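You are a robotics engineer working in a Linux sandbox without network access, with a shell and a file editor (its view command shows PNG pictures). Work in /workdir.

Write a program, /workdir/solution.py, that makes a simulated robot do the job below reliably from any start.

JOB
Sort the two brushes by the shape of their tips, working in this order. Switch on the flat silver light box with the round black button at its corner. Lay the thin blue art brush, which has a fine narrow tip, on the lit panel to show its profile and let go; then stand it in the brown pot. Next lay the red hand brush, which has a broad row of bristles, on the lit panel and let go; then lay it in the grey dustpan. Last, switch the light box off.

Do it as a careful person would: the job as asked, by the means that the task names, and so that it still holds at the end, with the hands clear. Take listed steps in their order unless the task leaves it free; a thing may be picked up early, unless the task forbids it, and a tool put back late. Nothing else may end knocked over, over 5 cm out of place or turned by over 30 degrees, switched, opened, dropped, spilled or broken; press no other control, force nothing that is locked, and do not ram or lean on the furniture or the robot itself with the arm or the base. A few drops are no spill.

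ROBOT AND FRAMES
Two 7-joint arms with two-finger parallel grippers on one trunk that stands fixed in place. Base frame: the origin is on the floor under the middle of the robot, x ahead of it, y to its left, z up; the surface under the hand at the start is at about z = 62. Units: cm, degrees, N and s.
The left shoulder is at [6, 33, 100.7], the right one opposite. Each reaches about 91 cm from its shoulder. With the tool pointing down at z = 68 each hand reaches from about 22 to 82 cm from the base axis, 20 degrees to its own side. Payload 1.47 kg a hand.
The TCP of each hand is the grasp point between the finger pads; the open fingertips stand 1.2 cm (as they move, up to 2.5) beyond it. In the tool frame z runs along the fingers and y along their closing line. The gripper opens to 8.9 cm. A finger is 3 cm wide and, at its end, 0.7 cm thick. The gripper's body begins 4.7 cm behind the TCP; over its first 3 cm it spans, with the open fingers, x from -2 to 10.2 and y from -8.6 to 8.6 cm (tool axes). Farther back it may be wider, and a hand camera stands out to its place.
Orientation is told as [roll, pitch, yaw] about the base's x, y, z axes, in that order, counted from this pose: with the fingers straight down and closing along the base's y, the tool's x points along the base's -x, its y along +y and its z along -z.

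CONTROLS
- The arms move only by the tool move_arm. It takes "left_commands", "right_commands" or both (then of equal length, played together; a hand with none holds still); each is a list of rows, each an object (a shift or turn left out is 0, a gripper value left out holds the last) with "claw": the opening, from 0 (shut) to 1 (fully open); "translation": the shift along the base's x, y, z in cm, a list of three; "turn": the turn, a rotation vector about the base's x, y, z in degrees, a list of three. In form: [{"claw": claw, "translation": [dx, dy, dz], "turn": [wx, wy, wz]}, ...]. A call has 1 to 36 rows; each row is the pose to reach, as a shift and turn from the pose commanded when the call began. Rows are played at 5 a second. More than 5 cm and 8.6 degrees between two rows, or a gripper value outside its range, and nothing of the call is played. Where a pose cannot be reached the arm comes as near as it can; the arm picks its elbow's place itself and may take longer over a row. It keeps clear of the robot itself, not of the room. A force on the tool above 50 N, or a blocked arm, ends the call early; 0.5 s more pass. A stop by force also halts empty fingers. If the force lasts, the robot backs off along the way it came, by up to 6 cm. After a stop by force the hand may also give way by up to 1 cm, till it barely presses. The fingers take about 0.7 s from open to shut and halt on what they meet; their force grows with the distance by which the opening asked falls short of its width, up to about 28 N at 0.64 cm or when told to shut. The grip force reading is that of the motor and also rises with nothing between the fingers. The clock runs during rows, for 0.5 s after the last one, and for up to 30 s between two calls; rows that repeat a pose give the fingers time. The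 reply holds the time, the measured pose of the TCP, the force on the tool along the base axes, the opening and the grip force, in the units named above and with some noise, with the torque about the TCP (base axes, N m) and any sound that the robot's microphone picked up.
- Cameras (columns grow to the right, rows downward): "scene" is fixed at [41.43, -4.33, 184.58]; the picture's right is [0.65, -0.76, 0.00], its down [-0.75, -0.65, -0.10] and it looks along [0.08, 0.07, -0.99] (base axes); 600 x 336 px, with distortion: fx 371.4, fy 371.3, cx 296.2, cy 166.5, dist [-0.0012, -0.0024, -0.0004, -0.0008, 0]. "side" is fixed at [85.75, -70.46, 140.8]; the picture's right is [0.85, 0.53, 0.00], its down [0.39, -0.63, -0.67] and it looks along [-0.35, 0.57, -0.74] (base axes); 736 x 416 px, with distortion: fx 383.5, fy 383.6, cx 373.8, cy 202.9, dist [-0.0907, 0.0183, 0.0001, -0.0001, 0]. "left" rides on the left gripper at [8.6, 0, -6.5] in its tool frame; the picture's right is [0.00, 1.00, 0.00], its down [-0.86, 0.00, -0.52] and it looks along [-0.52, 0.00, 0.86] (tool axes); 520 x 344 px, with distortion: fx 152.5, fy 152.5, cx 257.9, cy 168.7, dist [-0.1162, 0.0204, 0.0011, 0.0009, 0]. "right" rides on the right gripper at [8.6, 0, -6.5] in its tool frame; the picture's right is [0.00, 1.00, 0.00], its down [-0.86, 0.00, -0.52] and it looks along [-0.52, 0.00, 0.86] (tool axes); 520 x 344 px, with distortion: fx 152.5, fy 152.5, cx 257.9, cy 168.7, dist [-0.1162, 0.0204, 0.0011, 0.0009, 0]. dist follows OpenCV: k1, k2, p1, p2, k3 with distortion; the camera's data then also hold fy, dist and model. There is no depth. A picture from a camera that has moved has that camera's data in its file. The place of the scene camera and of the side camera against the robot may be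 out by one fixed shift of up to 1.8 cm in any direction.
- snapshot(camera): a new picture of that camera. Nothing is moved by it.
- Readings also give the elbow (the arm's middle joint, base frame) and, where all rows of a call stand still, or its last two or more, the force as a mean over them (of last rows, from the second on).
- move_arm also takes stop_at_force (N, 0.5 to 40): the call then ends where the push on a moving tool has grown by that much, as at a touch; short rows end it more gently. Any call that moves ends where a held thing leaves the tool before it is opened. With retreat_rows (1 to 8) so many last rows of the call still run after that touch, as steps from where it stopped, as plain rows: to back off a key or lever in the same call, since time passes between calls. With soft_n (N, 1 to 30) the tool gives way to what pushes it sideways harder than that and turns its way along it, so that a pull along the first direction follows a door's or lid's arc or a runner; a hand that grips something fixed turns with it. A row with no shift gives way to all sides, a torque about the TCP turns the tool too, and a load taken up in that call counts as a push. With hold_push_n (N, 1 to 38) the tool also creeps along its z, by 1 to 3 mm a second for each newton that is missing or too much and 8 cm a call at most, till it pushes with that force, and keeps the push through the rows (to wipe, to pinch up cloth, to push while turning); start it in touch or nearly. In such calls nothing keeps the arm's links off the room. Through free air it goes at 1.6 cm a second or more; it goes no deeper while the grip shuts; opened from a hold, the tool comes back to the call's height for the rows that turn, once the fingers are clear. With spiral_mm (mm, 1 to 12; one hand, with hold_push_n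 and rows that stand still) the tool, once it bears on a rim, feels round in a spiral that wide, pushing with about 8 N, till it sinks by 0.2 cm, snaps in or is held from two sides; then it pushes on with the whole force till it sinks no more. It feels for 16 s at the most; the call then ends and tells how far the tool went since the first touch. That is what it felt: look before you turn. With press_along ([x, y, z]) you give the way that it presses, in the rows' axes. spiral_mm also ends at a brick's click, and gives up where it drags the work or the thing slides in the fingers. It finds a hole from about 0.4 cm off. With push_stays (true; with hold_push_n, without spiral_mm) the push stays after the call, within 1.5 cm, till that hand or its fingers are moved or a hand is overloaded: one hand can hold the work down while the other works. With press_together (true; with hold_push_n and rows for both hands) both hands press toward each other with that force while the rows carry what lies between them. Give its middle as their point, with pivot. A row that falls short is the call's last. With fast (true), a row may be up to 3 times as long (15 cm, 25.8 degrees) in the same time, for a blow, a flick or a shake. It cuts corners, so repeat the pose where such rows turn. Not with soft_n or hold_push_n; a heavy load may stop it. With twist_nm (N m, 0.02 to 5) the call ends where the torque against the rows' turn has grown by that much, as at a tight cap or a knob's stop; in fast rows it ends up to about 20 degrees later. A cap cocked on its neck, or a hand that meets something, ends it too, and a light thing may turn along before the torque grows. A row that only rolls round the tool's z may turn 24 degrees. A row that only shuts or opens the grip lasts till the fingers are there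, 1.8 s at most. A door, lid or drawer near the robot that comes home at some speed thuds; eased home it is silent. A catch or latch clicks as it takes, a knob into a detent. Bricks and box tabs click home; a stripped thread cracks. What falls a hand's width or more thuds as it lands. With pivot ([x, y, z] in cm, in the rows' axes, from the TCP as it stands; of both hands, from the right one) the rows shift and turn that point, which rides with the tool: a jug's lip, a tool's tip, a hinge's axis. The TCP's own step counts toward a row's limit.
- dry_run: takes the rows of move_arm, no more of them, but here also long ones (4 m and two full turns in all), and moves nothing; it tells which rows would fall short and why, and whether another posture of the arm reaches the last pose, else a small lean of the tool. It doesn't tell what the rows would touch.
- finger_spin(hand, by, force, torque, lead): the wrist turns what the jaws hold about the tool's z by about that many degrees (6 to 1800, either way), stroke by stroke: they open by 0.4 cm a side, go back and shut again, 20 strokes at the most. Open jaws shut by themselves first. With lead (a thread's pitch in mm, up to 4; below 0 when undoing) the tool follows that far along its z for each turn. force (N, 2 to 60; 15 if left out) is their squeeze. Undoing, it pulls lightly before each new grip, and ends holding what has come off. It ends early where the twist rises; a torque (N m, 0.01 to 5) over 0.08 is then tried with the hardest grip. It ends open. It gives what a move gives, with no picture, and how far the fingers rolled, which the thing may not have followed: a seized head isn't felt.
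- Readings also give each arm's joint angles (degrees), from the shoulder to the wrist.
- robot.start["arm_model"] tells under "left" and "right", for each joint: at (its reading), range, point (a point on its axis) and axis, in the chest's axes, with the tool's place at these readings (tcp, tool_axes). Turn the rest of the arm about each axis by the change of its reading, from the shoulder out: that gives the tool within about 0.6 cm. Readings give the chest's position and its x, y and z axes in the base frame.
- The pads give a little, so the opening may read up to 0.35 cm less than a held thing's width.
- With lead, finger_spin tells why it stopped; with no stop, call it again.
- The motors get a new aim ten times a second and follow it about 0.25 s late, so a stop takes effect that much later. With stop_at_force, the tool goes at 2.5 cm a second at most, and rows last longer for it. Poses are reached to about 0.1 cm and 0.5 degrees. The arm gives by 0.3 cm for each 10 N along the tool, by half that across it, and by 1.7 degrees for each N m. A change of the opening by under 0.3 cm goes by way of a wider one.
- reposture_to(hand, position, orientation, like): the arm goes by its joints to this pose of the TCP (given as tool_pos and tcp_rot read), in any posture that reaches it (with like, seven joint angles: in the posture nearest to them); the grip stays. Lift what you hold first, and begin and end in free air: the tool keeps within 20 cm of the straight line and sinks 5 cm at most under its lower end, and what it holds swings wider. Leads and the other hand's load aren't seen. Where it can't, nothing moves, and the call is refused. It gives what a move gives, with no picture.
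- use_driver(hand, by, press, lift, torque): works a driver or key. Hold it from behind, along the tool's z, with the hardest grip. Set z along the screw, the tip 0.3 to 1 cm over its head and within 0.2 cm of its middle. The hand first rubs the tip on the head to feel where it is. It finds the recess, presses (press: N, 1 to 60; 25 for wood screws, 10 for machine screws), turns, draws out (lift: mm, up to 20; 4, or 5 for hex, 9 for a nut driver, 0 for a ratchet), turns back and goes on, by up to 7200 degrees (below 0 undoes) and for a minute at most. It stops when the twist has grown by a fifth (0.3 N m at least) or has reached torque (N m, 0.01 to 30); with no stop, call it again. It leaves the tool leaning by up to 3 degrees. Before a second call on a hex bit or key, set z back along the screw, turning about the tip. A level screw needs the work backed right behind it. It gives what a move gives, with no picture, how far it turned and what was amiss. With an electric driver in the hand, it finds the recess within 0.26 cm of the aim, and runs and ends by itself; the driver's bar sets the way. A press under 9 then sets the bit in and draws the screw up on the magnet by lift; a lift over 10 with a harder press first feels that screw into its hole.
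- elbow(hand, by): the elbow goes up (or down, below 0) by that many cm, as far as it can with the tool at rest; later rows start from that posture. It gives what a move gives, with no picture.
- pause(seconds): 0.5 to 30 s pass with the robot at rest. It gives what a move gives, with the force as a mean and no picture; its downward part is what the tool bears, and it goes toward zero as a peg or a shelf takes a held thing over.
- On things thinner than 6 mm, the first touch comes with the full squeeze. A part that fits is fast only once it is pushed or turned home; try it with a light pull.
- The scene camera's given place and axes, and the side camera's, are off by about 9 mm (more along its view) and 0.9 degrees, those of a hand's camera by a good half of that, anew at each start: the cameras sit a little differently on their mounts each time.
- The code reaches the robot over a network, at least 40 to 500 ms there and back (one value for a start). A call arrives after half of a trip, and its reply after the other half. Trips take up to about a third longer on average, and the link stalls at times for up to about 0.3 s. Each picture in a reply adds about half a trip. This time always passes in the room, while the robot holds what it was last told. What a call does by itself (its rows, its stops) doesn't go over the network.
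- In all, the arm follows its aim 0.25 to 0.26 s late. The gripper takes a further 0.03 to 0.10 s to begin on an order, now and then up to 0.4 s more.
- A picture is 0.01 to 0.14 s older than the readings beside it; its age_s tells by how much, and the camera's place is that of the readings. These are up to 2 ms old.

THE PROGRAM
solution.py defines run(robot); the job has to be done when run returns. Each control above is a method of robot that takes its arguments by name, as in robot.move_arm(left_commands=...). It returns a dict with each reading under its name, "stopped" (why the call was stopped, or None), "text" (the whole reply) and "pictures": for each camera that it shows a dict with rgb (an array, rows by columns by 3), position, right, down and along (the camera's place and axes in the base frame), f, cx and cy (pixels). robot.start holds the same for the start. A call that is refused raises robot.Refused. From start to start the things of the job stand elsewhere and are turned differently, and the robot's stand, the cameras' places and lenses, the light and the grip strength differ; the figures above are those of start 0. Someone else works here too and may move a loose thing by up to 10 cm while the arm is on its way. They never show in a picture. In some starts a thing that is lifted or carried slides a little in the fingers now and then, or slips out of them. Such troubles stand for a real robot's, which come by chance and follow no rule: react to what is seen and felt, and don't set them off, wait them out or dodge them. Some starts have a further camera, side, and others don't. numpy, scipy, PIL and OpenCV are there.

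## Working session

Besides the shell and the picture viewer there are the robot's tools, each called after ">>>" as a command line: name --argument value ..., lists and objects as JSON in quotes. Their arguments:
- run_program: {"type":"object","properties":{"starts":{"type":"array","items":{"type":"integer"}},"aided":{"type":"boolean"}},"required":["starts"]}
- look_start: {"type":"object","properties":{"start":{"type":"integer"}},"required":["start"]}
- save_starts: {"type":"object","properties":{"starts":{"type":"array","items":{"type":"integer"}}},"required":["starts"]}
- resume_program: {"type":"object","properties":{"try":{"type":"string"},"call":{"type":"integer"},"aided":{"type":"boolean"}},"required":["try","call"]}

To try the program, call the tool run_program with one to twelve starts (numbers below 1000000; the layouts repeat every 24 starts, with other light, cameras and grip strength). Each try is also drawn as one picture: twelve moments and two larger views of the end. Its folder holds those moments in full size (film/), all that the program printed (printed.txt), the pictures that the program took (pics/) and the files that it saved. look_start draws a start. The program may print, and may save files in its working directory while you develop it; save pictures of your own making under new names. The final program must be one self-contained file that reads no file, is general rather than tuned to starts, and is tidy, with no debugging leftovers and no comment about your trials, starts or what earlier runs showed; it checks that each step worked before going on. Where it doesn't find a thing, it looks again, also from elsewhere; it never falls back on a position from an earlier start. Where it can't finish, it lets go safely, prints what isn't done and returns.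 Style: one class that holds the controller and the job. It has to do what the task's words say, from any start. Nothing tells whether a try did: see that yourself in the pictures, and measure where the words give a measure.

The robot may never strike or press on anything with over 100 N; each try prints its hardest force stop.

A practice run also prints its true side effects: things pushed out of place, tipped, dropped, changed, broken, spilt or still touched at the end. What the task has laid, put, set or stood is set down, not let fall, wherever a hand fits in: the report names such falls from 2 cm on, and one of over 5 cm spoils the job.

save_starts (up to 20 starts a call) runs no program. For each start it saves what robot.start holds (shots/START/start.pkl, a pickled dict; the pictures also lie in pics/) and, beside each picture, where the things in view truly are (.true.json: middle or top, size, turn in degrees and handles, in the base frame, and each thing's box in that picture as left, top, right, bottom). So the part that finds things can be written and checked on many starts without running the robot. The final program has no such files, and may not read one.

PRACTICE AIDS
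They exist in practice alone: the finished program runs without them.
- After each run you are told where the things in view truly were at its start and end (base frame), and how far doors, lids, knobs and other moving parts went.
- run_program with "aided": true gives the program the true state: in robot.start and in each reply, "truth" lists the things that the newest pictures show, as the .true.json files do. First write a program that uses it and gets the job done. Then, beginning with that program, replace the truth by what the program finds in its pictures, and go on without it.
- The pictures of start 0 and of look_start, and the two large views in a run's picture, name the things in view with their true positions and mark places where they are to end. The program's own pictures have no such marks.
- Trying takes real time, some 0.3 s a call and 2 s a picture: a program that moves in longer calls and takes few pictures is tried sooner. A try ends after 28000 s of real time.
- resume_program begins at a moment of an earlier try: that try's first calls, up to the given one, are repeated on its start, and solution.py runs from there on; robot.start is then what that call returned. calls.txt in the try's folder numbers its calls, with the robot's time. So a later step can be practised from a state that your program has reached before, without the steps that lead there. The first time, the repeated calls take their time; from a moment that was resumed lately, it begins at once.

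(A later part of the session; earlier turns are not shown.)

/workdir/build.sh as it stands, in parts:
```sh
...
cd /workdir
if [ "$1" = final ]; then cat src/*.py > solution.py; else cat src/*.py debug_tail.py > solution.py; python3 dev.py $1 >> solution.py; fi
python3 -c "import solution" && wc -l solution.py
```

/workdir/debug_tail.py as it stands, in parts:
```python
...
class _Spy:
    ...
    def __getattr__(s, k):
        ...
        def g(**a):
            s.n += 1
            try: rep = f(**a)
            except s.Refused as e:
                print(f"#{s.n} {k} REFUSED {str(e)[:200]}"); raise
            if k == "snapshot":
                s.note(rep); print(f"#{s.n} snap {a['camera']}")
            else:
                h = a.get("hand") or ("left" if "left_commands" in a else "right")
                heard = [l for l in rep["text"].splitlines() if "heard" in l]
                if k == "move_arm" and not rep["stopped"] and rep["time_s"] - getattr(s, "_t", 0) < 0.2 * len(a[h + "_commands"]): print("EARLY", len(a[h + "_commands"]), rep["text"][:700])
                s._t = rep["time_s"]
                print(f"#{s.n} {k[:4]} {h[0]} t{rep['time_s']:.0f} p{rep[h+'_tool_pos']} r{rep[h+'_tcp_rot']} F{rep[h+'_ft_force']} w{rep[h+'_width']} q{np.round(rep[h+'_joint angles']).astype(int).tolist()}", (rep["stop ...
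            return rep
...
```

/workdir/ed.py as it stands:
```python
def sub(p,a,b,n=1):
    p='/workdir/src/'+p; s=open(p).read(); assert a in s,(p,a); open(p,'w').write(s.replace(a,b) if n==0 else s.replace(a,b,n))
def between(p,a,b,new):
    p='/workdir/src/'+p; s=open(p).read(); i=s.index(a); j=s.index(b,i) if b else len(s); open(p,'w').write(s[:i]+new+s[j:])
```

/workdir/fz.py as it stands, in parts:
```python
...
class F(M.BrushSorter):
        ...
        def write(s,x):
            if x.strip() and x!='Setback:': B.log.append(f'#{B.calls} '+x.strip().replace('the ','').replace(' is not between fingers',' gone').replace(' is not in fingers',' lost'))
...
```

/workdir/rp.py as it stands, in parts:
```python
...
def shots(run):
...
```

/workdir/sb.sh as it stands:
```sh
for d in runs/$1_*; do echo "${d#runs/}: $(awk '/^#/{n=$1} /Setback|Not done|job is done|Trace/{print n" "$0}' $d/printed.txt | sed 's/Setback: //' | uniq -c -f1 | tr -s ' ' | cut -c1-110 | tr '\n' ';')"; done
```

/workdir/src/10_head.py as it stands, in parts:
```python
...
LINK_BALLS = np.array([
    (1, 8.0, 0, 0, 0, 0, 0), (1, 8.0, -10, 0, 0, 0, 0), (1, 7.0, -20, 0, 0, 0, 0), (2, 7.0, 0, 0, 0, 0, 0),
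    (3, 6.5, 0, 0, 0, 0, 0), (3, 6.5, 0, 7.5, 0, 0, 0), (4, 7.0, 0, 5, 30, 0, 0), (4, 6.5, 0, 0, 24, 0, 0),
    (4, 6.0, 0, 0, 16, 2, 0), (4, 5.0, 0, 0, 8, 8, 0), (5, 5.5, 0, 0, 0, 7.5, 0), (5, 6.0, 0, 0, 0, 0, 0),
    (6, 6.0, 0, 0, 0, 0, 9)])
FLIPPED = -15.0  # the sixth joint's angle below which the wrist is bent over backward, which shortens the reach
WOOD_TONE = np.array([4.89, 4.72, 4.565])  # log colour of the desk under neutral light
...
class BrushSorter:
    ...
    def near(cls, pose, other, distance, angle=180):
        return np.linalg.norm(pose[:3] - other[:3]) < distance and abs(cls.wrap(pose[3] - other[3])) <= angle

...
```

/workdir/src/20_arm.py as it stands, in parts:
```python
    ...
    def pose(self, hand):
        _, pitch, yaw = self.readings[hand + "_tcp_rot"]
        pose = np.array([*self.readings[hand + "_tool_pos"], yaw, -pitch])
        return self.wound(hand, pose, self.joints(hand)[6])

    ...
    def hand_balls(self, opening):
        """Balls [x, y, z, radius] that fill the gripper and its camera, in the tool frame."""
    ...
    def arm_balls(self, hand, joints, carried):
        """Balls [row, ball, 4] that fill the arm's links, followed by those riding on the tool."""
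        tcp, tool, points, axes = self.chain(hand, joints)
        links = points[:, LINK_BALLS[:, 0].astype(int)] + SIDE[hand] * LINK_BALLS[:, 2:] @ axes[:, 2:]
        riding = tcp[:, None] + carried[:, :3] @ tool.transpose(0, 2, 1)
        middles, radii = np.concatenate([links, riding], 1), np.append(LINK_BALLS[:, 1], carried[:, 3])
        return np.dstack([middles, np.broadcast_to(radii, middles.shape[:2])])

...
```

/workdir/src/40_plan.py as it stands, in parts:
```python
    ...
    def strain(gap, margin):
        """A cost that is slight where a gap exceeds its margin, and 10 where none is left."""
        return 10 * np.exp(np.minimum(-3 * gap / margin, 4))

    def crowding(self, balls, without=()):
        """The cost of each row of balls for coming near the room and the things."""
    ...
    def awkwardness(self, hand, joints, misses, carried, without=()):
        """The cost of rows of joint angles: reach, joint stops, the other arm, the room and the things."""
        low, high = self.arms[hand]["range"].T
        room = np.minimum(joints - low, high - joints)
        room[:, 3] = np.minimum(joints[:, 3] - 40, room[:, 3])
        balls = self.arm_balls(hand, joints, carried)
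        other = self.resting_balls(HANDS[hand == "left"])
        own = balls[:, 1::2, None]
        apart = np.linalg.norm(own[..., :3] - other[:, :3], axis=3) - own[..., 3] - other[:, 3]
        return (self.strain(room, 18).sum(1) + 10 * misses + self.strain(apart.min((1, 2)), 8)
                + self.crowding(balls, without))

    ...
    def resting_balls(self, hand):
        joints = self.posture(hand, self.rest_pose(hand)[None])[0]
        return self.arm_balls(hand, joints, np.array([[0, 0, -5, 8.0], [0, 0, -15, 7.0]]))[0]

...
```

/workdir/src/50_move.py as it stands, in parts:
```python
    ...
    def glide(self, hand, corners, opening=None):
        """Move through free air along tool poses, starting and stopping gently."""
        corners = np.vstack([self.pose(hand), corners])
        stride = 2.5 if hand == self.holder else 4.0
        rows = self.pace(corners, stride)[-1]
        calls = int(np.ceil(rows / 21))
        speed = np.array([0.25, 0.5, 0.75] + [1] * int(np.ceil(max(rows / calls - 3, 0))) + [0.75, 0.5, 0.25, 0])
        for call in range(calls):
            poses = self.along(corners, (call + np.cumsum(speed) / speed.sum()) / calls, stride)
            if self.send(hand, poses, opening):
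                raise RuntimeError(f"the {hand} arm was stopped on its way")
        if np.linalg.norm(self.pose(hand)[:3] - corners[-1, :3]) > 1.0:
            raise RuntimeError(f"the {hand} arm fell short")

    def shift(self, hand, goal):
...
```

```bash
cd /workdir; ./sb.sh 037; grep -A8 -B3 EARLY runs/037_start1*/printed.txt | cut -c1-900 | head -50; grep -B5 -A3 REFUSED runs/030_start113/printed.txt runs/034_start17/printed.txt -h | cut -c1-200
```

```text
037_start113:  1 #27 the art brush is not between the fingers; 1 #101 The job is done.;
037_start137:  1 #25 the art brush is not between the fingers; 1 #65 the rows must be a list of 1 to 36 entries; 1 #106 The job is done.;
runs/037_start137/printed.txt-   art brush: True [ 47.   33.   62.  210.1] standing brush d0.7 sc [0, (0.69, 1.0)] err [-2.1 -1.4] 177 tilt 57
runs/037_start137/printed.txt-   plan_grasp ['hand brush', 'light box'] -> (np.float64(3.5125134754125087), 'right', array([  3. ,   0. ,   6.2, 180. ,   0. ]), 0)  (2.3s)
runs/037_start137/printed.txt-#62 elbo r t154 p[38.29, 28.02, 82.41] r[-0.2, -55.9, 30.5] F[0.5, -1.2, -0.6] w3.12 q[82, 40, -19, 99, -97, 22, -50] 
runs/037_start137/printed.txt:EARLY 23 time_s: 158.0
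runs/037_start137/printed.txt-left_tool_pos: [44.93, 32.61, 109.69]
runs/037_start137/printed.txt-left_tcp_rot: [-0.2, 0.0, 27.7]
runs/037_start137/printed.txt-left_ft_force: [-0.3, -0.5, 0.5]
runs/037_start137/printed.txt-left_torque: [-0.02, 0.01, -0.02]
runs/037_start137/printed.txt-left_width: 8.88
runs/037_start137/printed.txt-left_grip_force: 0.1
runs/037_start137/printed.txt-left_joint angles: [1.7, -17.1, -1.0, 113.1, -0.1, 83.9, -151.6]
runs/037_start137/printed.txt-left_elbow: [2.16, 33.2, 130.45]
--
runs/037_start137/printed.txt-right_elbow: [4.88, -21.86, 128.7]
runs/037_start137/printed.txt-right hand out of reach, approached as far as the arm can: row 16 (row 16: the arm would meet the other arm; short by 0.0 cm and 5
runs/037_start137/printed.txt-#63 move r t158 p[20.37, 10.11, 91.35] r[-0.2, -46.9, -17.9] F[0.2, -0.2, -0.2] w6.33 q[98, 12, -6, 119, -44, 74, -49] 
runs/037_start137/printed.txt:EARLY 27 time_s: 158.9
runs/037_start137/printed.txt-left_tool_pos: [44.93, 32.6, 109.69]
runs/037_start137/printed.txt-left_tcp_rot: [-0.2, 0.0, 27.7]
runs/037_start137/printed.txt-left_ft_force: [-0.1, 0.2, -0.6]
runs/037_start137/printed.txt-left_torque: [0.0, 0.04, 0.02]
runs/037_start137/printed.txt-left_width: 8.88
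runs/037_start137/printed.txt-left_grip_force: 0.2
runs/037_start137/printed.txt-left_joint angles: [1.7, -17.1, -1.0, 113.1, -0.1, 83.9, -151.6]
runs/037_start137/printed.txt-left_elbow: [2.16, 33.2, 130.45]
   hand brush: False [ 42.4  -4.4  62.  273.8]  d1.0 sc [0] 
   art brush: True [ 45.8  32.6  62.  213.9] standing brush d0.7 sc [0, (0.77, 1.0)] 
   plan_grasp ['hand brush', 'light box'] -> (np.float64(3.372657635887228), 'right', array([  3. ,   0. ,   6.2, 180. ,   0. ]), 0)  (2.6s)
#52 elbo r t116 p[37.6, 27.89, 82.48] r[-0.3, -56.0, 29.4] F[-0.3, 0.4, 1.0] w3.1 q[84, 40, -20, 100, -95, 23, -50] 
#53 move r t120 p[20.07, 10.17, 91.47] r[-0.5, -47.0, -16.5] F[-0.2, -0.2, -0.7] w6.28 q[100, 12, -8, 119, -44, 74, -49] 
#54 move_arm REFUSED row 1 steps farther than a row can; nothing moved
Setback: row 1 steps farther than a row can; nothing moved
   plan_grasp ['hand brush', 'light box'] -> (np.float64(3.372657635887228), 'right', array([  3. ,   0. ,   6.2, 180. ,   0. ]), 0)  (2.7s)
#55 move r t127 p[22.21, 1.42, 91.46] r[0.1, -30.9, -103.9] F[-0.5, -0.5, 0.1] w6.28 q[87, 12, -21, 111, -1, 88, -10] 
--
   hand brush: False [ 42.4  -4.6  62.  275.2]  d1.0 sc [0] 
   art brush: True [ 45.6  32.2  62.  208.9] standing brush d0.7 sc [0, (0.72, 1.0)] err [-3.5 -2.3] -176 tilt 76
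   plan_grasp ['hand brush', 'light box'] -> (np.float64(3.3678238105298766), 'right', array([  3. ,   0. ,   6.2, 180. ,   0. ]), 0)  (2.1s)
#119 elbo r t306 p[37.7, 28.19, 82.47] r[0.2, -55.8, 29.5] F[0.0, -0.6, -0.1] w3.09 q[82, 40, -18, 99, -96, 23, -50] 
#120 move r t310 p[20.15, 10.42, 91.4] r[0.3, -47.0, -16.7] F[0.8, -1.0, 0.4] w6.33 q[98, 12, -6, 119, -45, 74, -49] 
#121 move_arm REFUSED row 1 steps farther than a row can; nothing moved
Setback: row 1 steps farther than a row can; nothing moved
   plan_grasp ['hand brush', 'light box'] -> (np.float64(3.3678238105298766), 'right', array([  3. ,   0. ,   6.2, 180. ,   0. ]), 0)  (2.0s)
#122 move r t317 p[22.44, 1.35, 91.41] r[0.0, -30.6, -103.0] F[0.3, -0.3, -0.2] w6.33 q[86, 12, -20, 112, -2, 87, -11] 
```

```bash
cd /workdir; python3 - <<'E'
s=open('debug_tail.py').read()
s=s.replace('rep["text"][:700])','[l for l in rep["text"].splitlines() if "reach" in l or "row" in l])')
open('debug_tail.py','w').write(s)
E
grep -h 'out of reach' runs/037_start137/printed.txt | cut -c1-400
cat > t28.py <<'E'
# the route that came near the other arm: gaps in the model
from rp import *
run,call=sys.argv[1],int(sys.argv[2])
e=[e for e in shots(run) if e['call']==call][0]
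B,view,p=e['make']()
B.readings['right_joint angles']=[82, 40, -19, 99, -97, 22, -50]
q=np.array([[98, 12, -6, 119, -44, 74, -49.]])
for hb in (B.hand_balls(6.3),):
    own=B.arm_balls('right',q,hb)[0]; other=B.resting_balls('left')
    ap=np.linalg.norm(own[:,None,:3]-other[:,:3],axis=2)-own[:,None,3]-other[:,3]
    i,j=np.unravel_index(ap.argmin(),ap.shape); print(ap.min(),i,j,own[i],other[j], ap[1::2].min())
    print(np.sort(ap.min(1))[:8], np.argsort(ap.min(1))[:8])
    print(B.awkwardness('right',q,0,hb), B.crowding(own[None]))
    print(other)
E
python3 t28.py 037_start137 61
```

```text
right hand out of reach, approached as far as the arm can: row 16 (row 16: the arm would meet the other arm; short by 0.0 cm and 5
right hand out of reach, approached as far as the arm can: row 1 (row 1: the arm would meet the other arm; short by 0.0 cm and 8.0 deg
3.825964322837933 12 1 [  3.   15.4 107.5   6. ] [  3.1  33.  110.3   8. ] 5.906457102840378
[ 3.8  5.9  7.2  8.2  8.4  9.6 10.  10.4] [12 47 45 28 10 48 11 23]
[1.1] [0.]
[[  6.   33.  100.7   8. ]
 [  3.1  33.  110.3   8. ]
 [  0.2  33.1 119.8   7. ]
 [ -2.5  33.1 128.7   7. ]
 [  2.5  33.  130.3   6.5]
 [  2.6  40.5 130.3   6.5]
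 [  7.6  38.  137.5   7. ]
 [ 13.5  32.9 136.9   6.5]
 [ 21.5  34.8 136.    6. ]
 [ 29.5  40.8 135.2   5. ]
 [ 37.5  40.2 134.4   5.5]
 [ 37.4  32.7 134.4   6. ]
 [ 45.   32.6 133.7   6. ]
 [ 45.   32.6 114.7   8. ]
 [ 45.   32.6 124.7   7. ]]
```

```bash
cd /workdir; cp -r src bak/src_1725; grep -l 'fell short' runs/0[23]*/printed.txt; python3 - <<'E'
from ed import sub
sub('40_plan.py','''        own = balls[:, 1::2, None]
        apart = np.linalg.norm(own[..., :3] - other[:, :3], axis=3) - own[..., 3] - other[:, 3]
        return (self.strain(room, 18).sum(1) + 10 * misses + self.strain(apart.min((1, 2)), 8)
''','''        own = np.delete(balls, np.s_[len(LINK_BALLS)::2], 1)[:, :, None]
        apart = np.linalg.norm(own[..., :3] - other[:, :3], axis=3) - own[..., 3] - other[:, 3]
        return (self.strain(room, 18).sum(1) + 10 * misses + self.strain(apart.min((1, 2)) - ARM_GAP, 5)
''')
sub('10_head.py','''FLIPPED = -15.0''','''ARM_GAP = 3.0  # what the robot itself keeps between its arms
FLIPPED = -15.0''')
sub('50_move.py','''                raise RuntimeError(f"the {hand} arm was stopped on its way")
        if np.linalg.norm(self.pose(hand)[:3] - corners[-1, :3]) > 1.0:
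            raise RuntimeError(f"the {hand} arm fell short")
''','''                raise RuntimeError(f"the {hand} arm was stopped on its way")
            if not self.near(self.pose(hand), poses[-1], 1.0, 8):
                raise RuntimeError(f"the {hand} arm fell short")
''')
E
./build.sh; cat fz.sh; sed -n 1,200p t16.py | head -70
```

```text
1506 solution.py
#!/bin/bash
# fz.sh first count level
export OMP_NUM_THREADS=1 OPENBLAS_NUM_THREADS=1; cd /workdir; h=$(($1+$2/2))
python3 fz.py $1 $h $3 > f1.txt 2>&1 & python3 fz.py $h $(($1+$2)) $3 > f2.txt 2>&1; wait
cat f1.txt f2.txt > f.txt; echo "ok $(grep -c '^[0-9]* ok' f.txt) of $(wc -l < f.txt); wall: $(grep -o "wall [-0-9.]*" f.txt | cut -c6- | sort -n | head -20 | tr "\n" " ") swivel: $(grep -o "sw [0-9]*" f.txt | cut -c4- | sort -n | tail -8 | tr "\n" " ")"
grep "FAIL\|\['\|short\|no clear\|no way\|Error\|well within\|wall [-0-3]\.\|still" f.txt | sed 's/  */ /g; s/\.\]/]/g; s/\. / /g; s/art brush/A/g; s/hand brush/H/g' | cut -c1-${W:-300}
import fz,sys,numpy as np,traceback
from fz import *
seed,level=map(int,sys.argv[1:3])
route=F.route; seen=[]
def r(B,h,goal):
    try: return route(B,h,goal)
    except RuntimeError:
        if len(seen)<2:
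            seen.append(1); cs=np.array([B.pose(h),B.wound(h,goal)]); path=B.along(cs,np.linspace(0,1,12),4)
            q,m=B.follow(h,B.joints(h),path[None]); balls=B.arm_balls(h,q[0],B.carried_balls(h)); tot=B.awkwardness(h,q[0],0.3*m[0],B.carried_balls(h))
            print('#',B.calls,h,B.held,[f.name for f in traceback.extract_stack()[-5:-1]],cs.round(),'\n',q[0].round(),'\ntot',tot.round().astype(int),B.arms[h]['range'].T,'like',B.posture(h,cs)[0].round(),file=sys.stderr)
            for n in B.things:
                k=B.crowding(balls,[m for m in B.things if m!=n])
                if k.max()>1: print(n,k.round().astype(int),file=sys.stderr)
        raise
F.route=r; one(seed,level)
```

```bash
cd /workdir; (time ./fz.sh 0 48 0) 2>&1 | tail -20
```

```text
ok 48 of 48; wall: 1.1 2.3 2.7 2.7 3.1 4.2 4.3 4.3 4.6 5.3 5.6 6.0 6.7 6.9 7.0 8.0 8.0 8.1 8.2 8.9  swivel: 47 49 50 53 54 66 70 71 
6 ok wall 2.7 ('travel<rest<approach', array([ 27., -3., -37])) calls 83 sw 38 el 2 re 1/0 16s
20 ok wall 2.3 ('travel<rest<approach', array([ 39., -20., -31])) calls 87 sw 43 el 5 re 1/0 16s
26 ok wall 3.1 ('travel<rest<approach', array([ 38., -20., -30])) calls 91 sw 49 el 8 re 1/0 16s
30 ok wall 2.7 ('travel<rest<approach', array([ 27., -2., -36])) calls 87 sw 47 el 4 re 1/0 16s
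44 ok wall 1.1 ('reposture_to<straighten<survey', array([116., -25., -87])) calls 87 sw 33 el 1 re 2/0 15s

real	6m57.815s
user	12m52.921s
sys	0m32.129s
```

>>> run_program --starts '[161,138,139,140,141,142,143,144,145,146,147,148]'

```text
start 161: the program ran to its end; ended at 254 s after 100 calls; force stops 0; side effects: none; picture: runs/038_start161/film.png
truly, at the start (base frame, cm): light box power button middle [58.0, -16.5, 64.2], slid to -0.0 (shut 0.0, open 0.2); art brush middle [51.8, 14.1, 62.5], turned -101.0 degrees; light box top top [72.9, 0.0, 64.2], turned -90.0 degrees; brush water pot middle [45.9, 32.6, 66.2], turned 96.0 degrees; hand brush middle [41.8, -4.6, 65.9], turned -86.0 degrees; dustpan middle [64.2, -37.0, 65.2], turned 0.0 degrees
truly, at the end (base frame, cm): art brush middle [45.7, 36.4, 71.8], turned 98.0 degrees; light box top top [72.9, 0.0, 64.2], turned -90.0 degrees; brush water pot middle [45.9, 32.6, 66.2], turned 96.0 degrees; hand brush middle [69.2, -33.2, 66.3], turned -110.0 degrees; dustpan middle [64.2, -37.0, 65.2], turned 0.0 degrees
truly, parts that move: light box power button slides from 0 (shut) to 2 (open) mm: -0 at the start, -0 to 1.5 on the way, -0 at the end; top plan chest drawer slides from 0 (shut) to 613 (open) mm: 0 at the start, 0 to 0 on the way, 0 at the end; second plan chest drawer slides from 0 (shut) to 613 (open) mm: 0 at the start, 0 to 0 on the way, 0 at the end; third plan chest drawer slides from 0 (shut) to 613 (open) mm: 0 at the start, 0 to 0 on the way, 0 at the end; desk lamp switch slides from 0 (shut) to 2 (open) mm: -0 at the start, -0 to -0 on the way, -0 at the end; fourth plan chest drawer slides from 0 (shut) to 613 (open) mm: 0 at the start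, 0 to 0 on the way, 0 at the end

start 138: the program ran to its end; ended at 225 s after 85 calls; force stops 0; side effects: none; picture: runs/038_start138/film.png
truly, at the start (base frame, cm): light box power button middle [63.0, -16.5, 64.2], slid to -0.0 (shut 0.0, open 0.2); art brush middle [44.8, 5.4, 62.5], turned 87.0 degrees; light box top top [77.9, 0.0, 64.2], turned -90.0 degrees; brush water pot middle [46.4, 39.3, 66.2], turned 12.0 degrees; hand brush middle [51.0, -6.9, 65.9], turned -90.0 degrees; dustpan middle [69.2, -37.0, 65.2], turned 0.0 degrees
truly, at the end (base frame, cm): light box power button middle [63.0, -16.5, 64.2], slid to -0.0 (shut 0.0, open 0.2); art brush middle [45.5, 42.9, 71.9], turned 99.0 degrees; light box top top [77.9, 0.0, 64.2], turned -90.0 degrees; brush water pot middle [46.4, 39.3, 66.2], turned 12.0 degrees; hand brush middle [73.8, -33.2, 66.3], turned -110.0 degrees; dustpan middle [69.2, -37.0, 65.2], turned 0.0 degrees
truly, parts that move: light box power button slides from 0 (shut) to 2 (open) mm: -0 at the start, -0 to 1.4 on the way, -0 at the end; top plan chest drawer slides from 0 (shut) to 613 (open) mm: 0 at the start, 0 to 0 on the way, 0 at the end; second plan chest drawer slides from 0 (shut) to 613 (open) mm: 0 at the start, 0 to 0 on the way, 0 at the end; third plan chest drawer slides from 0 (shut) to 613 (open) mm: 0 at the start, 0 to 0 on the way, 0 at the end; desk lamp switch slides from 0 (shut) to 2 (open) mm: -0 at the start, -0 to -0 on the way, -0 at the end

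start 139: the program ran to its end; ended at 240 s after 90 calls; force stops 0; side effects: none; picture: runs/038_start139/film.png
truly, at the start (base frame, cm): light box power button middle [58.0, -11.5, 64.2], slid to -0.0 (shut 0.0, open 0.2); art brush middle [38.4, 9.2, 62.5], turned -85.0 degrees; light box top top [72.9, 5.0, 64.2], turned -90.0 degrees; brush water pot middle [52.1, 45.0, 66.2], turned 29.0 degrees; hand brush middle [46.0, -1.9, 65.9], turned -90.0 degrees; dustpan middle [78.8, -34.6, 65.2], turned 166.0 degrees; light box middle [72.0, 5.0, 63.1], turned -90.0 degrees; paper blending stump middle [66.0, 38.0, 62.7], turned -90.0 degrees; desk lamp middle [80.5, 35.0, 84.8], turned -65.0 degrees
truly, at the end (base frame, cm): light box power button middle [58.0, -11.5, 64.2], slid to -0.0 (shut 0.0, open 0.2); art brush middle [52.7, 48.7, 71.8], turned 80.0 degrees; light box top top [72.9, 5.0, 64.2], turned -90.0 degrees; brush water pot middle [52.1, 45.0, 66.2], turned 29.0 degrees; hand brush middle [73.2, -30.7, 66.3], turned -73.0 degrees; dustpan middle [78.8, -34.6, 65.2], turned 166.0 degrees
truly, parts that move: light box power button slides from 0 (shut) to 2 (open) mm: -0 at the start, -0 to 1.4 on the way, -0 at the end; top plan chest drawer slides from 0 (shut) to 613 (open) mm: 0 at the start, 0 to 0 on the way, 0 at the end; second plan chest drawer slides from 0 (shut) to 613 (open) mm: 0 at the start, 0 to 0 on the way, 0 at the end; third plan chest drawer slides from 0 (shut) to 613 (open) mm: 0 at the start, 0 to 0 on the way, 0 at the end; fourth plan chest drawer slides from 0 (shut) to 613 (open) mm: 0 at the start, 0 to 0 on the way, 0 at the end; desk lamp switch slides from 0 (shut) to 2 (open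) mm: -0 at the start, -0 to -0 on the way, -0 at the end

start 140: the program ran to its end; ended at 256 s after 92 calls; force stops 0; side effects: none; picture: runs/038_start140/film.png
truly, at the start (base frame, cm): light box power button middle [58.0, -16.5, 64.2], slid to -0.0 (shut 0.0, open 0.2); art brush middle [43.0, 15.0, 62.5], turned -90.0 degrees; light box top top [72.9, 0.0, 64.2], turned -90.0 degrees; brush water pot middle [54.1, 36.9, 66.2], turned 6.0 degrees; hand brush middle [49.7, -1.3, 65.9], turned -102.0 degrees; dustpan middle [55.1, -41.4, 65.2], turned -8.0 degrees
truly, at the end (base frame, cm): light box power button middle [58.0, -16.5, 64.2], slid to -0.0 (shut 0.0, open 0.2); art brush middle [56.1, 40.0, 71.8], turned 58.0 degrees; light box top top [72.9, 0.0, 64.2], turned -90.0 degrees; brush water pot middle [54.1, 36.9, 66.2], turned 6.0 degrees; hand brush middle [60.4, -38.2, 66.3], turned -119.0 degrees; dustpan middle [55.1, -41.4, 65.2], turned -8.0 degrees
truly, parts that move: light box power button slides from 0 (shut) to 2 (open) mm: -0 at the start, -0 to 1.4 on the way, -0 at the end; top plan chest drawer slides from 0 (shut) to 613 (open) mm: 0 at the start, 0 to 0 on the way, 0 at the end; second plan chest drawer slides from 0 (shut) to 613 (open) mm: 0 at the start, 0 to 0 on the way, 0 at the end; third plan chest drawer slides from 0 (shut) to 613 (open) mm: 0 at the start, 0 to 0 on the way, 0 at the end; desk lamp switch slides from 0 (shut) to 2 (open) mm: -0 at the start, -0 to -0 on the way, -0 at the end

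start 141: the program ran to its end; ended at 253 s after 88 calls; force stops 0; side effects: none; picture: runs/038_start141/film.png
truly, at the start (base frame, cm): light box power button middle [53.0, -11.5, 64.2], slid to -0.0 (shut 0.0, open 0.2); art brush middle [38.0, 20.0, 62.5], turned -90.0 degrees; light box top top [67.9, 5.0, 64.2], turned -90.0 degrees; brush water pot middle [43.1, 45.0, 66.2], turned 151.0 degrees; hand brush middle [46.9, 12.7, 65.9], turned -93.0 degrees; dustpan middle [49.6, -37.4, 65.2], turned 179.0 degrees; light box middle [67.0, 5.0, 63.1], turned -90.0 degrees
truly, at the end (base frame, cm): light box power button middle [53.0, -11.5, 64.2], slid to -0.0 (shut 0.0, open 0.2); art brush middle [44.3, 48.5, 71.9], turned 71.0 degrees; light box top top [67.9, 5.0, 64.2], turned -90.0 degrees; brush water pot middle [43.1, 45.0, 66.2], turned 151.0 degrees; hand brush middle [45.5, -33.6, 66.3], turned -70.0 degrees; dustpan middle [49.6, -37.4, 65.2], turned 179.0 degrees
truly, parts that move: light box power button slides from 0 (shut) to 2 (open) mm: -0 at the start, -0 to 1.4 on the way, -0 at the end; top plan chest drawer slides from 0 (shut) to 613 (open) mm: 0 at the start, 0 to 0 on the way, 0 at the end; second plan chest drawer slides from 0 (shut) to 613 (open) mm: 0 at the start, 0 to 0 on the way, 0 at the end; third plan chest drawer slides from 0 (shut) to 613 (open) mm: 0 at the start, 0 to 0 on the way, 0 at the end; desk lamp switch slides from 0 (shut) to 2 (open) mm: -0 at the start, -0 to -0 on the way, -0 at the end; fourth plan chest drawer slides from 0 (shut) to 613 (open) mm: 0 at the start, 0 to 0 on the way, 0 at the end

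start 142: the program ran to its end; ended at 275 s after 111 calls; force stops 0; side effects: none; picture: runs/038_start142/film.png
truly, at the start (base frame, cm): light box power button middle [63.0, -11.5, 64.2], slid to -0.0 (shut 0.0, open 0.2); art brush middle [44.6, 10.5, 62.5], turned 84.0 degrees; light box top top [77.9, 5.0, 64.2], turned -90.0 degrees; brush water pot middle [52.5, 38.0, 66.2], turned -135.0 degrees; hand brush middle [51.5, -18.8, 65.9], turned -102.0 degrees; dustpan middle [81.9, -33.8, 65.2], turned -173.0 degrees
truly, at the end (base frame, cm): light box power button middle [63.0, -11.5, 64.2], slid to -0.0 (shut 0.0, open 0.2); art brush middle [52.2, 41.7, 71.9], turned 91.0 degrees; light box top top [77.9, 5.0, 64.2], turned -90.0 degrees; brush water pot middle [52.5, 38.0, 66.2], turned -135.0 degrees; hand brush middle [76.6, -30.7, 66.3], turned -63.0 degrees; dustpan middle [81.9, -33.8, 65.2], turned -173.0 degrees
truly, parts that move: light box power button slides from 0 (shut) to 2 (open) mm: -0 at the start, -0 to 1.4 on the way, -0 at the end; top plan chest drawer slides from 0 (shut) to 613 (open) mm: 0 at the start, 0 to 0 on the way, 0 at the end; second plan chest drawer slides from 0 (shut) to 613 (open) mm: 0 at the start, 0 to 0 on the way, 0 at the end; third plan chest drawer slides from 0 (shut) to 613 (open) mm: 0 at the start, 0 to 0 on the way, 0 at the end; desk lamp switch slides from 0 (shut) to 2 (open) mm: -0 at the start, -0 to -0 on the way, -0 at the end

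start 143: the program ran to its end; ended at 231 s after 86 calls; force stops 0; side effects: none; picture: runs/038_start143/film.png
truly, at the start (base frame, cm): light box power button middle [58.0, -6.5, 64.2], slid to -0.0 (shut 0.0, open 0.2); art brush middle [43.0, 25.0, 62.5], turned -90.0 degrees; light box top top [72.9, 10.0, 64.2], turned -90.0 degrees; brush water pot middle [45.9, 52.1, 66.2], turned 82.0 degrees; hand brush middle [46.0, 3.1, 65.9], turned -90.0 degrees; dustpan middle [63.2, -32.4, 65.2], turned 1.0 degrees; paper blending stump middle [66.0, 43.0, 62.7], turned -90.0 degrees; light box middle [72.0, 10.0, 63.1], turned -90.0 degrees
truly, at the end (base frame, cm): light box power button middle [58.0, -6.5, 64.2], slid to -0.0 (shut 0.0, open 0.2); art brush middle [46.5, 55.8, 71.8], turned 82.0 degrees; light box top top [72.9, 10.0, 64.2], turned -90.0 degrees; brush water pot middle [45.9, 52.1, 66.2], turned 82.0 degrees; hand brush middle [68.2, -27.9, 66.3], turned -109.0 degrees; dustpan middle [63.2, -32.4, 65.2], turned 1.0 degrees
truly, parts that move: light box power button slides from 0 (shut) to 2 (open) mm: -0 at the start, -0 to 1.4 on the way, -0 at the end; top plan chest drawer slides from 0 (shut) to 613 (open) mm: 0 at the start, 0 to 0 on the way, 0 at the end; second plan chest drawer slides from 0 (shut) to 613 (open) mm: 0 at the start, 0 to 0 on the way, 0 at the end; third plan chest drawer slides from 0 (shut) to 613 (open) mm: 0 at the start, 0 to 0 on the way, 0 at the end; desk lamp switch slides from 0 (shut) to 2 (open) mm: -0 at the start, -0 to -0 on the way, -0 at the end; fourth plan chest drawer slides from 0 (shut) to 613 (open) mm: 0 at the start, 0 to 0 on the way, 0 at the end

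start 144: the program ran to its end; ended at 236 s after 88 calls; force stops 0; side effects: none; picture: runs/038_start144/film.png
truly, at the start (base frame, cm): light box power button middle [53.0, -6.5, 64.2], slid to -0.0 (shut 0.0, open 0.2); art brush middle [46.4, 25.3, 62.5], turned 81.0 degrees; light box top top [67.9, 10.0, 64.2], turned -90.0 degrees; brush water pot middle [38.5, 52.8, 66.2], turned -123.0 degrees; hand brush middle [41.0, 3.1, 65.9], turned -90.0 degrees; dustpan middle [58.5, -30.3, 65.2], turned -13.0 degrees
truly, at the end (base frame, cm): light box power button middle [53.0, -6.5, 64.2], slid to -0.0 (shut 0.0, open 0.2); art brush middle [38.9, 56.5, 71.9], turned 92.0 degrees; light box top top [67.9, 10.0, 64.2], turned -90.0 degrees; brush water pot middle [38.5, 52.8, 66.2], turned -123.0 degrees; hand brush middle [64.0, -27.6, 66.3], turned -123.0 degrees; dustpan middle [58.5, -30.3, 65.2], turned -13.0 degrees
truly, parts that move: light box power button slides from 0 (shut) to 2 (open) mm: -0 at the start, -0 to 1.5 on the way, -0 at the end; top plan chest drawer slides from 0 (shut) to 613 (open) mm: 0 at the start, 0 to 0 on the way, 0 at the end; second plan chest drawer slides from 0 (shut) to 613 (open) mm: 0 at the start, 0 to 0 on the way, 0 at the end; desk lamp switch slides from 0 (shut) to 2 (open) mm: -0 at the start, -0 to -0 on the way, -0 at the end

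start 145: the program ran to its end; ended at 230 s after 89 calls; force stops 0; side effects: none; picture: runs/038_start145/film.png
truly, at the start (base frame, cm): light box power button middle [58.0, -6.5, 64.2], slid to -0.0 (shut 0.0, open 0.2); art brush middle [37.9, 30.8, 62.5], turned 91.0 degrees; light box top top [72.9, 10.0, 64.2], turned -90.0 degrees; brush water pot middle [52.1, 48.0, 66.2], turned -77.0 degrees; hand brush middle [46.0, 3.1, 65.9], turned -90.0 degrees; dustpan middle [66.6, -28.0, 65.2], turned 11.0 degrees; light box middle [72.0, 10.0, 63.1], turned -90.0 degrees
truly, at the end (base frame, cm): light box power button middle [58.0, -6.5, 64.2], slid to -0.0 (shut 0.0, open 0.2); art brush middle [52.8, 51.7, 71.8], turned 79.0 degrees; light box top top [72.9, 10.0, 64.2], turned -90.0 degrees; brush water pot middle [52.1, 48.0, 66.2], turned -77.0 degrees; hand brush middle [70.5, -23.5, 66.3], turned -99.0 degrees; dustpan middle [66.6, -28.0, 65.2], turned 11.0 degrees; cotton rag middle [38.5, -66.4, 80.3], its own corners [[26.5, -55.3, 80.3], [27.0, -76.9, 80.4], [48.9, -76.6, 80.3], [48.5, -55.1, 80.5]], 100% lying open
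truly, parts that move: light box power button slides from 0 (shut) to 2 (open) mm: -0 at the start, -0 to 1.4 on the way, -0 at the end; top plan chest drawer slides from 0 (shut) to 613 (open) mm: 0 at the start, 0 to 0 on the way, 0 at the end; second plan chest drawer slides from 0 (shut) to 613 (open) mm: 0 at the start, 0 to 0 on the way, 0 at the end; third plan chest drawer slides from 0 (shut) to 613 (open) mm: 0 at the start, 0 to 0 on the way, 0 at the end; fourth plan chest drawer slides from 0 (shut) to 613 (open) mm: 0 at the start, 0 to 0 on the way, 0 at the end; desk lamp switch slides from 0 (shut) to 2 (open) mm: -0 at the start, -0 to -0 on the way, -0 at the end

start 146: the program ran to its end; ended at 282 s after 108 calls; force stops 0; side effects: none; picture: runs/038_start146/film.png
truly, at the start (base frame, cm): light box power button middle [63.0, -16.5, 64.2], slid to -0.0 (shut 0.0, open 0.2); art brush middle [51.3, 19.8, 62.5], turned 71.0 degrees; light box top top [77.9, 0.0, 64.2], turned -90.0 degrees; brush water pot middle [57.9, 43.4, 66.2], turned 119.0 degrees; hand brush middle [51.0, -6.9, 65.9], turned -90.0 degrees; dustpan middle [60.8, -41.8, 65.2], turned -7.0 degrees; paper blending stump middle [71.0, 33.0, 62.7], turned -90.0 degrees
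truly, at the end (base frame, cm): light box power button middle [63.0, -16.5, 64.2], slid to -0.0 (shut 0.0, open 0.2); art brush middle [59.0, 47.0, 71.9], turned 77.0 degrees; light box top top [77.9, 0.0, 64.2], turned -90.0 degrees; brush water pot middle [57.9, 43.4, 66.2], turned 119.0 degrees; hand brush middle [66.0, -38.3, 66.3], turned -118.0 degrees; dustpan middle [60.8, -41.8, 65.2], turned -7.0 degrees
truly, parts that move: light box power button slides from 0 (shut) to 2 (open) mm: -0 at the start, -0 to 1.4 on the way, -0 at the end; top plan chest drawer slides from 0 (shut) to 613 (open) mm: 0 at the start, 0 to 0 on the way, 0 at the end; second plan chest drawer slides from 0 (shut) to 613 (open) mm: 0 at the start, 0 to 0 on the way, 0 at the end; third plan chest drawer slides from 0 (shut) to 613 (open) mm: 0 at the start, 0 to 0 on the way, 0 at the end; desk lamp switch slides from 0 (shut) to 2 (open) mm: -0 at the start, -0 to -0 on the way, -0 at the end

start 147: the program ran to its end; ended at 249 s after 97 calls; force stops 0; side effects: none; picture: runs/038_start147/film.png
truly, at the start (base frame, cm): light box power button middle [58.0, -6.5, 64.2], slid to -0.0 (shut 0.0, open 0.2); art brush middle [40.5, 13.6, 62.5], turned -95.0 degrees; light box top top [72.9, 10.0, 64.2], turned -90.0 degrees; brush water pot middle [53.4, 47.0, 66.2], turned 163.0 degrees; hand brush middle [46.0, 3.1, 65.9], turned -90.0 degrees; dustpan middle [62.4, -27.8, 65.2], turned 0.0 degrees
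truly, at the end (base frame, cm): light box power button middle [58.0, -6.5, 64.2], slid to -0.0 (shut 0.0, open 0.2); art brush middle [73.0, 3.7, 64.6], turned 136.0 degrees; light box top top [72.9, 10.0, 64.2], turned -90.0 degrees; brush water pot middle [53.4, 47.0, 66.2], turned 163.0 degrees; hand brush middle [50.0, 3.1, 63.8], turned -88.0 degrees; dustpan middle [62.4, -27.8, 65.2], turned 0.0 degrees
truly, parts that move: light box power button slides from 0 (shut) to 2 (open) mm: -0 at the start, -0 to 1.2 on the way, -0 at the end; top plan chest drawer slides from 0 (shut) to 613 (open) mm: 0 at the start, 0 to 0 on the way, 0 at the end; second plan chest drawer slides from 0 (shut) to 613 (open) mm: 0 at the start, 0 to 0 on the way, 0 at the end; third plan chest drawer slides from 0 (shut) to 613 (open) mm: 0 at the start, 0 to 0 on the way, 0 at the end; desk lamp switch slides from 0 (shut) to 2 (open) mm: -0 at the start, -0 to -0 on the way, -0 at the end; fourth plan chest drawer slides from 0 (shut) to 613 (open) mm: 0 at the start, 0 to 0 on the way, 0 at the end

start 148: the program ran to its end; ended at 232 s after 87 calls; force stops 0; side effects: none; picture: runs/038_start148/film.png
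truly, at the start (base frame, cm): light box power button middle [63.0, -11.5, 64.2], slid to -0.0 (shut 0.0, open 0.2); art brush middle [47.8, 23.1, 62.5], turned -43.0 degrees; light box top top [77.9, 5.0, 64.2], turned -90.0 degrees; brush water pot middle [53.7, 37.9, 66.2], turned -107.0 degrees; hand brush middle [51.0, -1.9, 65.9], turned -90.0 degrees; dustpan middle [57.0, -34.6, 65.2], turned 16.0 degrees; paper blending stump middle [71.0, 38.0, 62.7], turned -90.0 degrees; light box middle [77.0, 5.0, 63.1], turned -90.0 degrees; desk lamp middle [85.5, 35.0, 84.8], turned -65.0 degrees
truly, at the end (base frame, cm): light box power button middle [63.0, -11.5, 64.2], slid to -0.0 (shut 0.0, open 0.2); art brush middle [53.3, 41.6, 71.9], turned 94.0 degrees; light box top top [77.9, 5.0, 64.2], turned -90.0 degrees; brush water pot middle [53.7, 37.9, 66.2], turned -107.0 degrees; hand brush middle [61.3, -29.0, 66.3], turned -94.0 degrees; dustpan middle [57.0, -34.6, 65.2], turned 16.0 degrees
truly, parts that move: light box power button slides from 0 (shut) to 2 (open) mm: -0 at the start, -0 to 1.4 on the way, -0 at the end; top plan chest drawer slides from 0 (shut) to 613 (open) mm: 0 at the start, 0 to 0 on the way, 0 at the end; second plan chest drawer slides from 0 (shut) to 613 (open) mm: 0 at the start, 0 to 0 on the way, 0 at the end; third plan chest drawer slides from 0 (shut) to 613 (open) mm: 0 at the start, 0 to 0 on the way, 0 at the end; fourth plan chest drawer slides from 0 (shut) to 613 (open) mm: 0 at the start, 0 to 0 on the way, 0 at the end; desk lamp switch slides from 0 (shut) to 2 (open) mm: -0 at the start, -0 to -0 on the way, -0 at the end
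```

```bash
cd /workdir; ./sb.sh 038; grep -v '^$' runs/038_start147/printed.txt | cut -c1-190 | sed -n '/^#19 /,/^#62 /p'
```

```text
038_start138:  1 #85 The job is done.;
038_start139:  1 #90 The job is done.;
038_start140:  1 #92 The job is done.;
038_start141:  1 #88 The job is done.;
038_start142:  1 #39 the art brush is not between the fingers; 1 #111 The job is done.;
038_start143:  1 #86 The job is done.;
038_start144:  1 #88 The job is done.;
038_start145:  1 #89 The job is done.;
038_start146:  1 #36 the art brush is not between the fingers; 1 #108 The job is done.;
038_start147:  1 #27 the art brush is not between the fingers; 1 #44 the art brush is not in the fingers; 1 #45 the left arm was stopped on its way; 1 #53 the art brush is not in the fingers; 1 #54 the left arm was stopped on its way; 1 #62 the art brush is not in the fingers; 1 #63 the left arm was stopped on its way; 5 #81 no clear way for the left hand; 1 #87 the art brush is no longer where it was; 1 #97 Not done: lay the art brush on the lit panel; stand the art brush in the pot; lay the hand brush on the;
038_start148:  1 #87 The job is done.;
038_start161:  1 #25 the art brush is not between the fingers; 1 #100 The job is done.;
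#19 move l t37 p[61.36, 3.8, 83.92] r[0.2, -20.0, 29.8] F[-0.2, 0.6, -0.3] w8.89 q[46, 33, -16, 98, -14, 41, -107] 
#20 snap left
   light box: True [71.7  9.9 62.   0.4]  d1.1 sc [(0.7, 0.95), 0] 
   plan_grasp ['art brush', 'light box'] -> (np.float64(9.386834256762631), 'left', array([  1.4,   0. ,   2.9,   0. , -22. ]), -45)  (3.1s)
#21 elbo l t42 p[61.36, 3.8, 83.91] r[0.2, -20.0, 29.9] F[-0.3, 0.1, 0.9] w8.89 q[46, 33, -16, 98, -14, 41, -107] 
#22 move l t46 p[43.61, 14.03, 83.79] r[0.4, 2.6, 131.8] F[-0.3, 0.4, 0.1] w5.83 q[53, 2, -27, 140, 3, 37, -24] 
#23 move l t51 p[36.0, 9.44, 75.98] r[0.2, 22.3, -140.5] F[-1.0, 0.8, 0.0] w5.83 q[54, 10, -9, 146, -46, 30, 126] 
#24 snap left
   pot: False [53.4 47.1 62.   0. ]  d2.0 sc [0] 
   dustpan: False [ 62.2 -28.3  62.    0.7]  d2.4 sc [0] 
   hand brush: True [ 46.    2.8  62.  270.5]  d0.7 sc [(0.98, 1.0)] 
   art brush: True [ 40.6  13.4  62.  264.8]  d0.6 sc [(0.9, 1.0), 0] 
#25 move l t54 p[37.16, 10.17, 73.07] r[0.6, 22.2, -139.9] F[-0.1, 0.6, -0.1] w5.83 q[53, 16, -11, 145, -51, 24, 130] 
#26 move l t59 p[39.76, 12.34, 64.76] r[0.4, 22.2, -140.0] F[-1.0, -0.1, -1.0] w5.83 q[54, 35, -20, 137, -66, 12, 144] 
#27 snap left
   between_fingers ['left', 'art brush'] -> False  (0.0s)
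Setback: the art brush is not between the fingers
#28 move l t61 p[36.99, 10.25, 73.01] r[0.4, 22.2, -140.0] F[-0.1, -0.2, -0.5] w5.83 q[53, 16, -11, 145, -51, 24, 130] 
#29 move l t64 p[43.88, 15.52, 88.87] r[0.4, 0.2, -150.1] F[-0.5, 0.6, 0.0] w8.86 q[27, -4, -2, 136, 0, 48, 55] 
#30 snap left
   art brush: False [ 40.6  13.4  62.  264.8]  dinf sc [(0.56, 1.0), 0] 
#31 move l t69 p[54.46, 6.89, 99.13] r[0.3, 0.1, 119.3] F[0.4, 0.9, -0.4] w8.86 q[26, 15, 3, 94, 0, 71, -32] 
#32 move l t74 p[44.96, 33.01, 109.72] r[0.1, 0.0, 28.1] F[0.2, -0.6, 0.9] w8.86 q[15, -17, -12, 113, -4, 84, -148] 
#33 snap scene
#34 snap left
#35 snap right
   art brush: True [ 42.2   4.7  62.  268.2]  d2.7 sc [(0.6, 1.0), 0, (0.33, 1.0), 0, (0.39, 1.0), 0] 
#36 move l t79 p[38.72, 2.81, 88.84] r[0.4, 0.1, 29.7] F[-1.1, -0.6, 0.2] w8.86 q[33, 2, 10, 129, 0, 50, -107] 
#37 snap left
   art brush: True [ 42.2   4.7  62.  268.4]  d1.1 sc [(0.61, 1.0), 0] 
   plan_grasp ['art brush', 'light box'] -> (np.float64(19.731538123213138), 'left', array([ -4.7,   0. ,   2.7,   0. , -48. ]), -45)  (1.3s)
#38 move l t86 p[41.07, -4.46, 88.67] r[0.5, 26.6, 137.2] F[0.0, 0.1, -0.5] w5.81 q[41, 2, 6, 140, -7, 11, 10] 
#39 move l t91 p[34.48, 4.01, 72.58] r[0.1, 48.0, -136.8] F[-0.1, -0.2, 0.4] w5.81 q[68, 31, -2, 127, -55, 57, 155] 
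#40 snap left
   pot: False [53.4 47.1 62.   0. ]  d2.0 sc [0] 
   dustpan: False [ 62.2 -28.3  62.    0.7]  d2.4 sc [0] 
   hand brush: True [ 45.7   2.9  62.  270.2]  d0.6 sc [(1.0, 1.0)] 
   art brush: True [ 42.4   5.2  62.  268.1]  d0.7 sc [(0.86, 0.96), 0] 
#41 move l t94 p[36.26, 5.88, 70.63] r[0.2, 48.0, -136.7] F[0.8, -0.2, 1.2] w5.81 q[66, 33, -4, 128, -59, 53, 157] 
#42 move l t99 p[41.17, 10.43, 64.6] r[0.2, 48.0, -136.8] F[-0.1, -0.1, 0.6] w5.81 q[62, 44, -10, 125, -70, 44, 162] 
#43 snap left
   between_fingers ['left', 'art brush'] -> True  (0.0s)
#44 move l t102 p[41.4, 10.47, 65.19] r[0.6, 48.7, -136.3] F[-0.4, 4.1, 16.1] w0.0 q[62, 43, -10, 126, -69, 44, 162] 
Setback: the art brush is not in the fingers
#45 move l t103 p[40.63, 9.7, 65.75] r[0.7, 48.5, -136.4] F[-1.5, -0.6, 0.3] w0.0 q[63, 42, -10, 126, -68, 46, 162] stopped in row 3 (left hand): the held thing left the tool; the commanded 
Setback: the left arm was stopped on its way
#46 move l t107 p[41.59, 9.31, 88.95] r[-0.1, 0.2, -150.0] F[-0.6, 0.0, 0.2] w8.87 q[34, -2, -1, 133, 0, 49, 64] 
#47 snap left
   art brush: True [ 41.8   4.7  62.  269.2]  d1.0 sc [(0.69, 1.0), 0] 
   plan_grasp ['art brush', 'light box'] -> (np.float64(19.412961941263383), 'left', array([ -4.7,   0. ,   2.7,   0. , -48. ]), -45)  (1.4s)
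#48 move l t112 p[34.13, 3.91, 72.75] r[-0.3, 48.0, -136.0] F[0.1, 0.4, 0.7] w5.77 q[66, 31, 0, 127, -55, 59, 155] 
#49 snap left
   pot: False [53.4 47.1 62.   0. ]  d2.0 sc [0] 
   dustpan: False [ 62.2 -28.3  62.    0.7]  d2.4 sc [0] 
   hand brush: True [ 45.8   3.   62.  270. ]  d0.6 sc [(1.0, 1.0)] 
   art brush: True [ 41.6   4.4  62.  269.8]  d0.7 sc [(0.82, 0.96), 0] 
#50 move l t115 p[35.63, 5.11, 70.76] r[-0.1, 48.4, -135.4] F[0.1, -0.5, 0.1] w5.77 q[65, 34, -1, 126, -57, 56, 157] 
#51 move l t120 p[40.45, 9.71, 64.7] r[-0.1, 48.4, -135.4] F[-0.9, 0.3, -0.6] w5.77 q[62, 44, -8, 124, -67, 46, 162] 
#52 snap left
   between_fingers ['left', 'art brush'] -> True  (0.0s)
#53 move l t122 p[40.63, 9.66, 65.21] r[0.3, 48.6, -134.5] F[0.3, 1.9, 13.3] w0.0 q[62, 43, -8, 124, -66, 47, 162] 
Setback: the art brush is not in the fingers
#54 move l t124 p[39.93, 9.1, 65.86] r[-0.3, 48.6, -135.1] F[-0.9, -0.5, -0.3] w0.0 q[62, 42, -8, 125, -65, 48, 160] stopped in row 3 (left hand): the held thing left the tool; the commanded
Setback: the left arm was stopped on its way
#55 move l t127 p[39.48, 9.93, 89.1] r[0.1, 0.1, -120.1] F[-0.1, -0.4, 0.3] w8.89 q[36, -6, -2, 137, 0, 49, 95] 
#56 snap left
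   art brush: True [ 41.1   4.6  62.  269.3]  d1.1 sc [(0.7, 1.0), 0] 
   plan_grasp ['art brush', 'light box'] -> (np.float64(15.476173613570545), 'left', array([ -2.1,   0. ,   2.9,   0. , -35. ]), -45)  (2.1s)
#57 move l t133 p[35.25, 2.52, 74.62] r[-0.3, 35.0, -135.9] F[0.1, 0.6, 0.0] w5.73 q[59, 24, 1, 129, -48, 48, 144] 
#58 snap left
   pot: False [53.4 47.1 62.   0. ]  d2.0 sc [0] 
   dustpan: False [ 62.2 -28.3  62.    0.7]  d2.4 sc [0] 
   hand brush: True [ 45.9   3.   62.  270.3]  d0.7 sc [(1.0, 1.0)] 
   art brush: True [ 41.1   4.7  62.  270. ]  d0.6 sc [(0.87, 1.0), 0] 
#59 move l t136 p[36.41, 3.69, 72.32] r[-0.3, 35.0, -135.3] F[-0.1, -0.2, -0.6] w5.73 q[58, 27, -1, 129, -51, 45, 146] 
#60 move l t141 p[40.02, 7.34, 64.82] r[-0.3, 35.0, -135.4] F[0.2, 0.6, 0.9] w5.73 q[56, 40, -7, 126, -62, 35, 152] 
#61 snap left
   between_fingers ['left', 'art brush'] -> True  (0.0s)
#62 move l t143 p[40.3, 7.38, 65.46] r[0.2, 35.4, -134.7] F[0.1, 3.2, 16.8] w0.02 q[56, 39, -7, 126, -61, 35, 152] 
```

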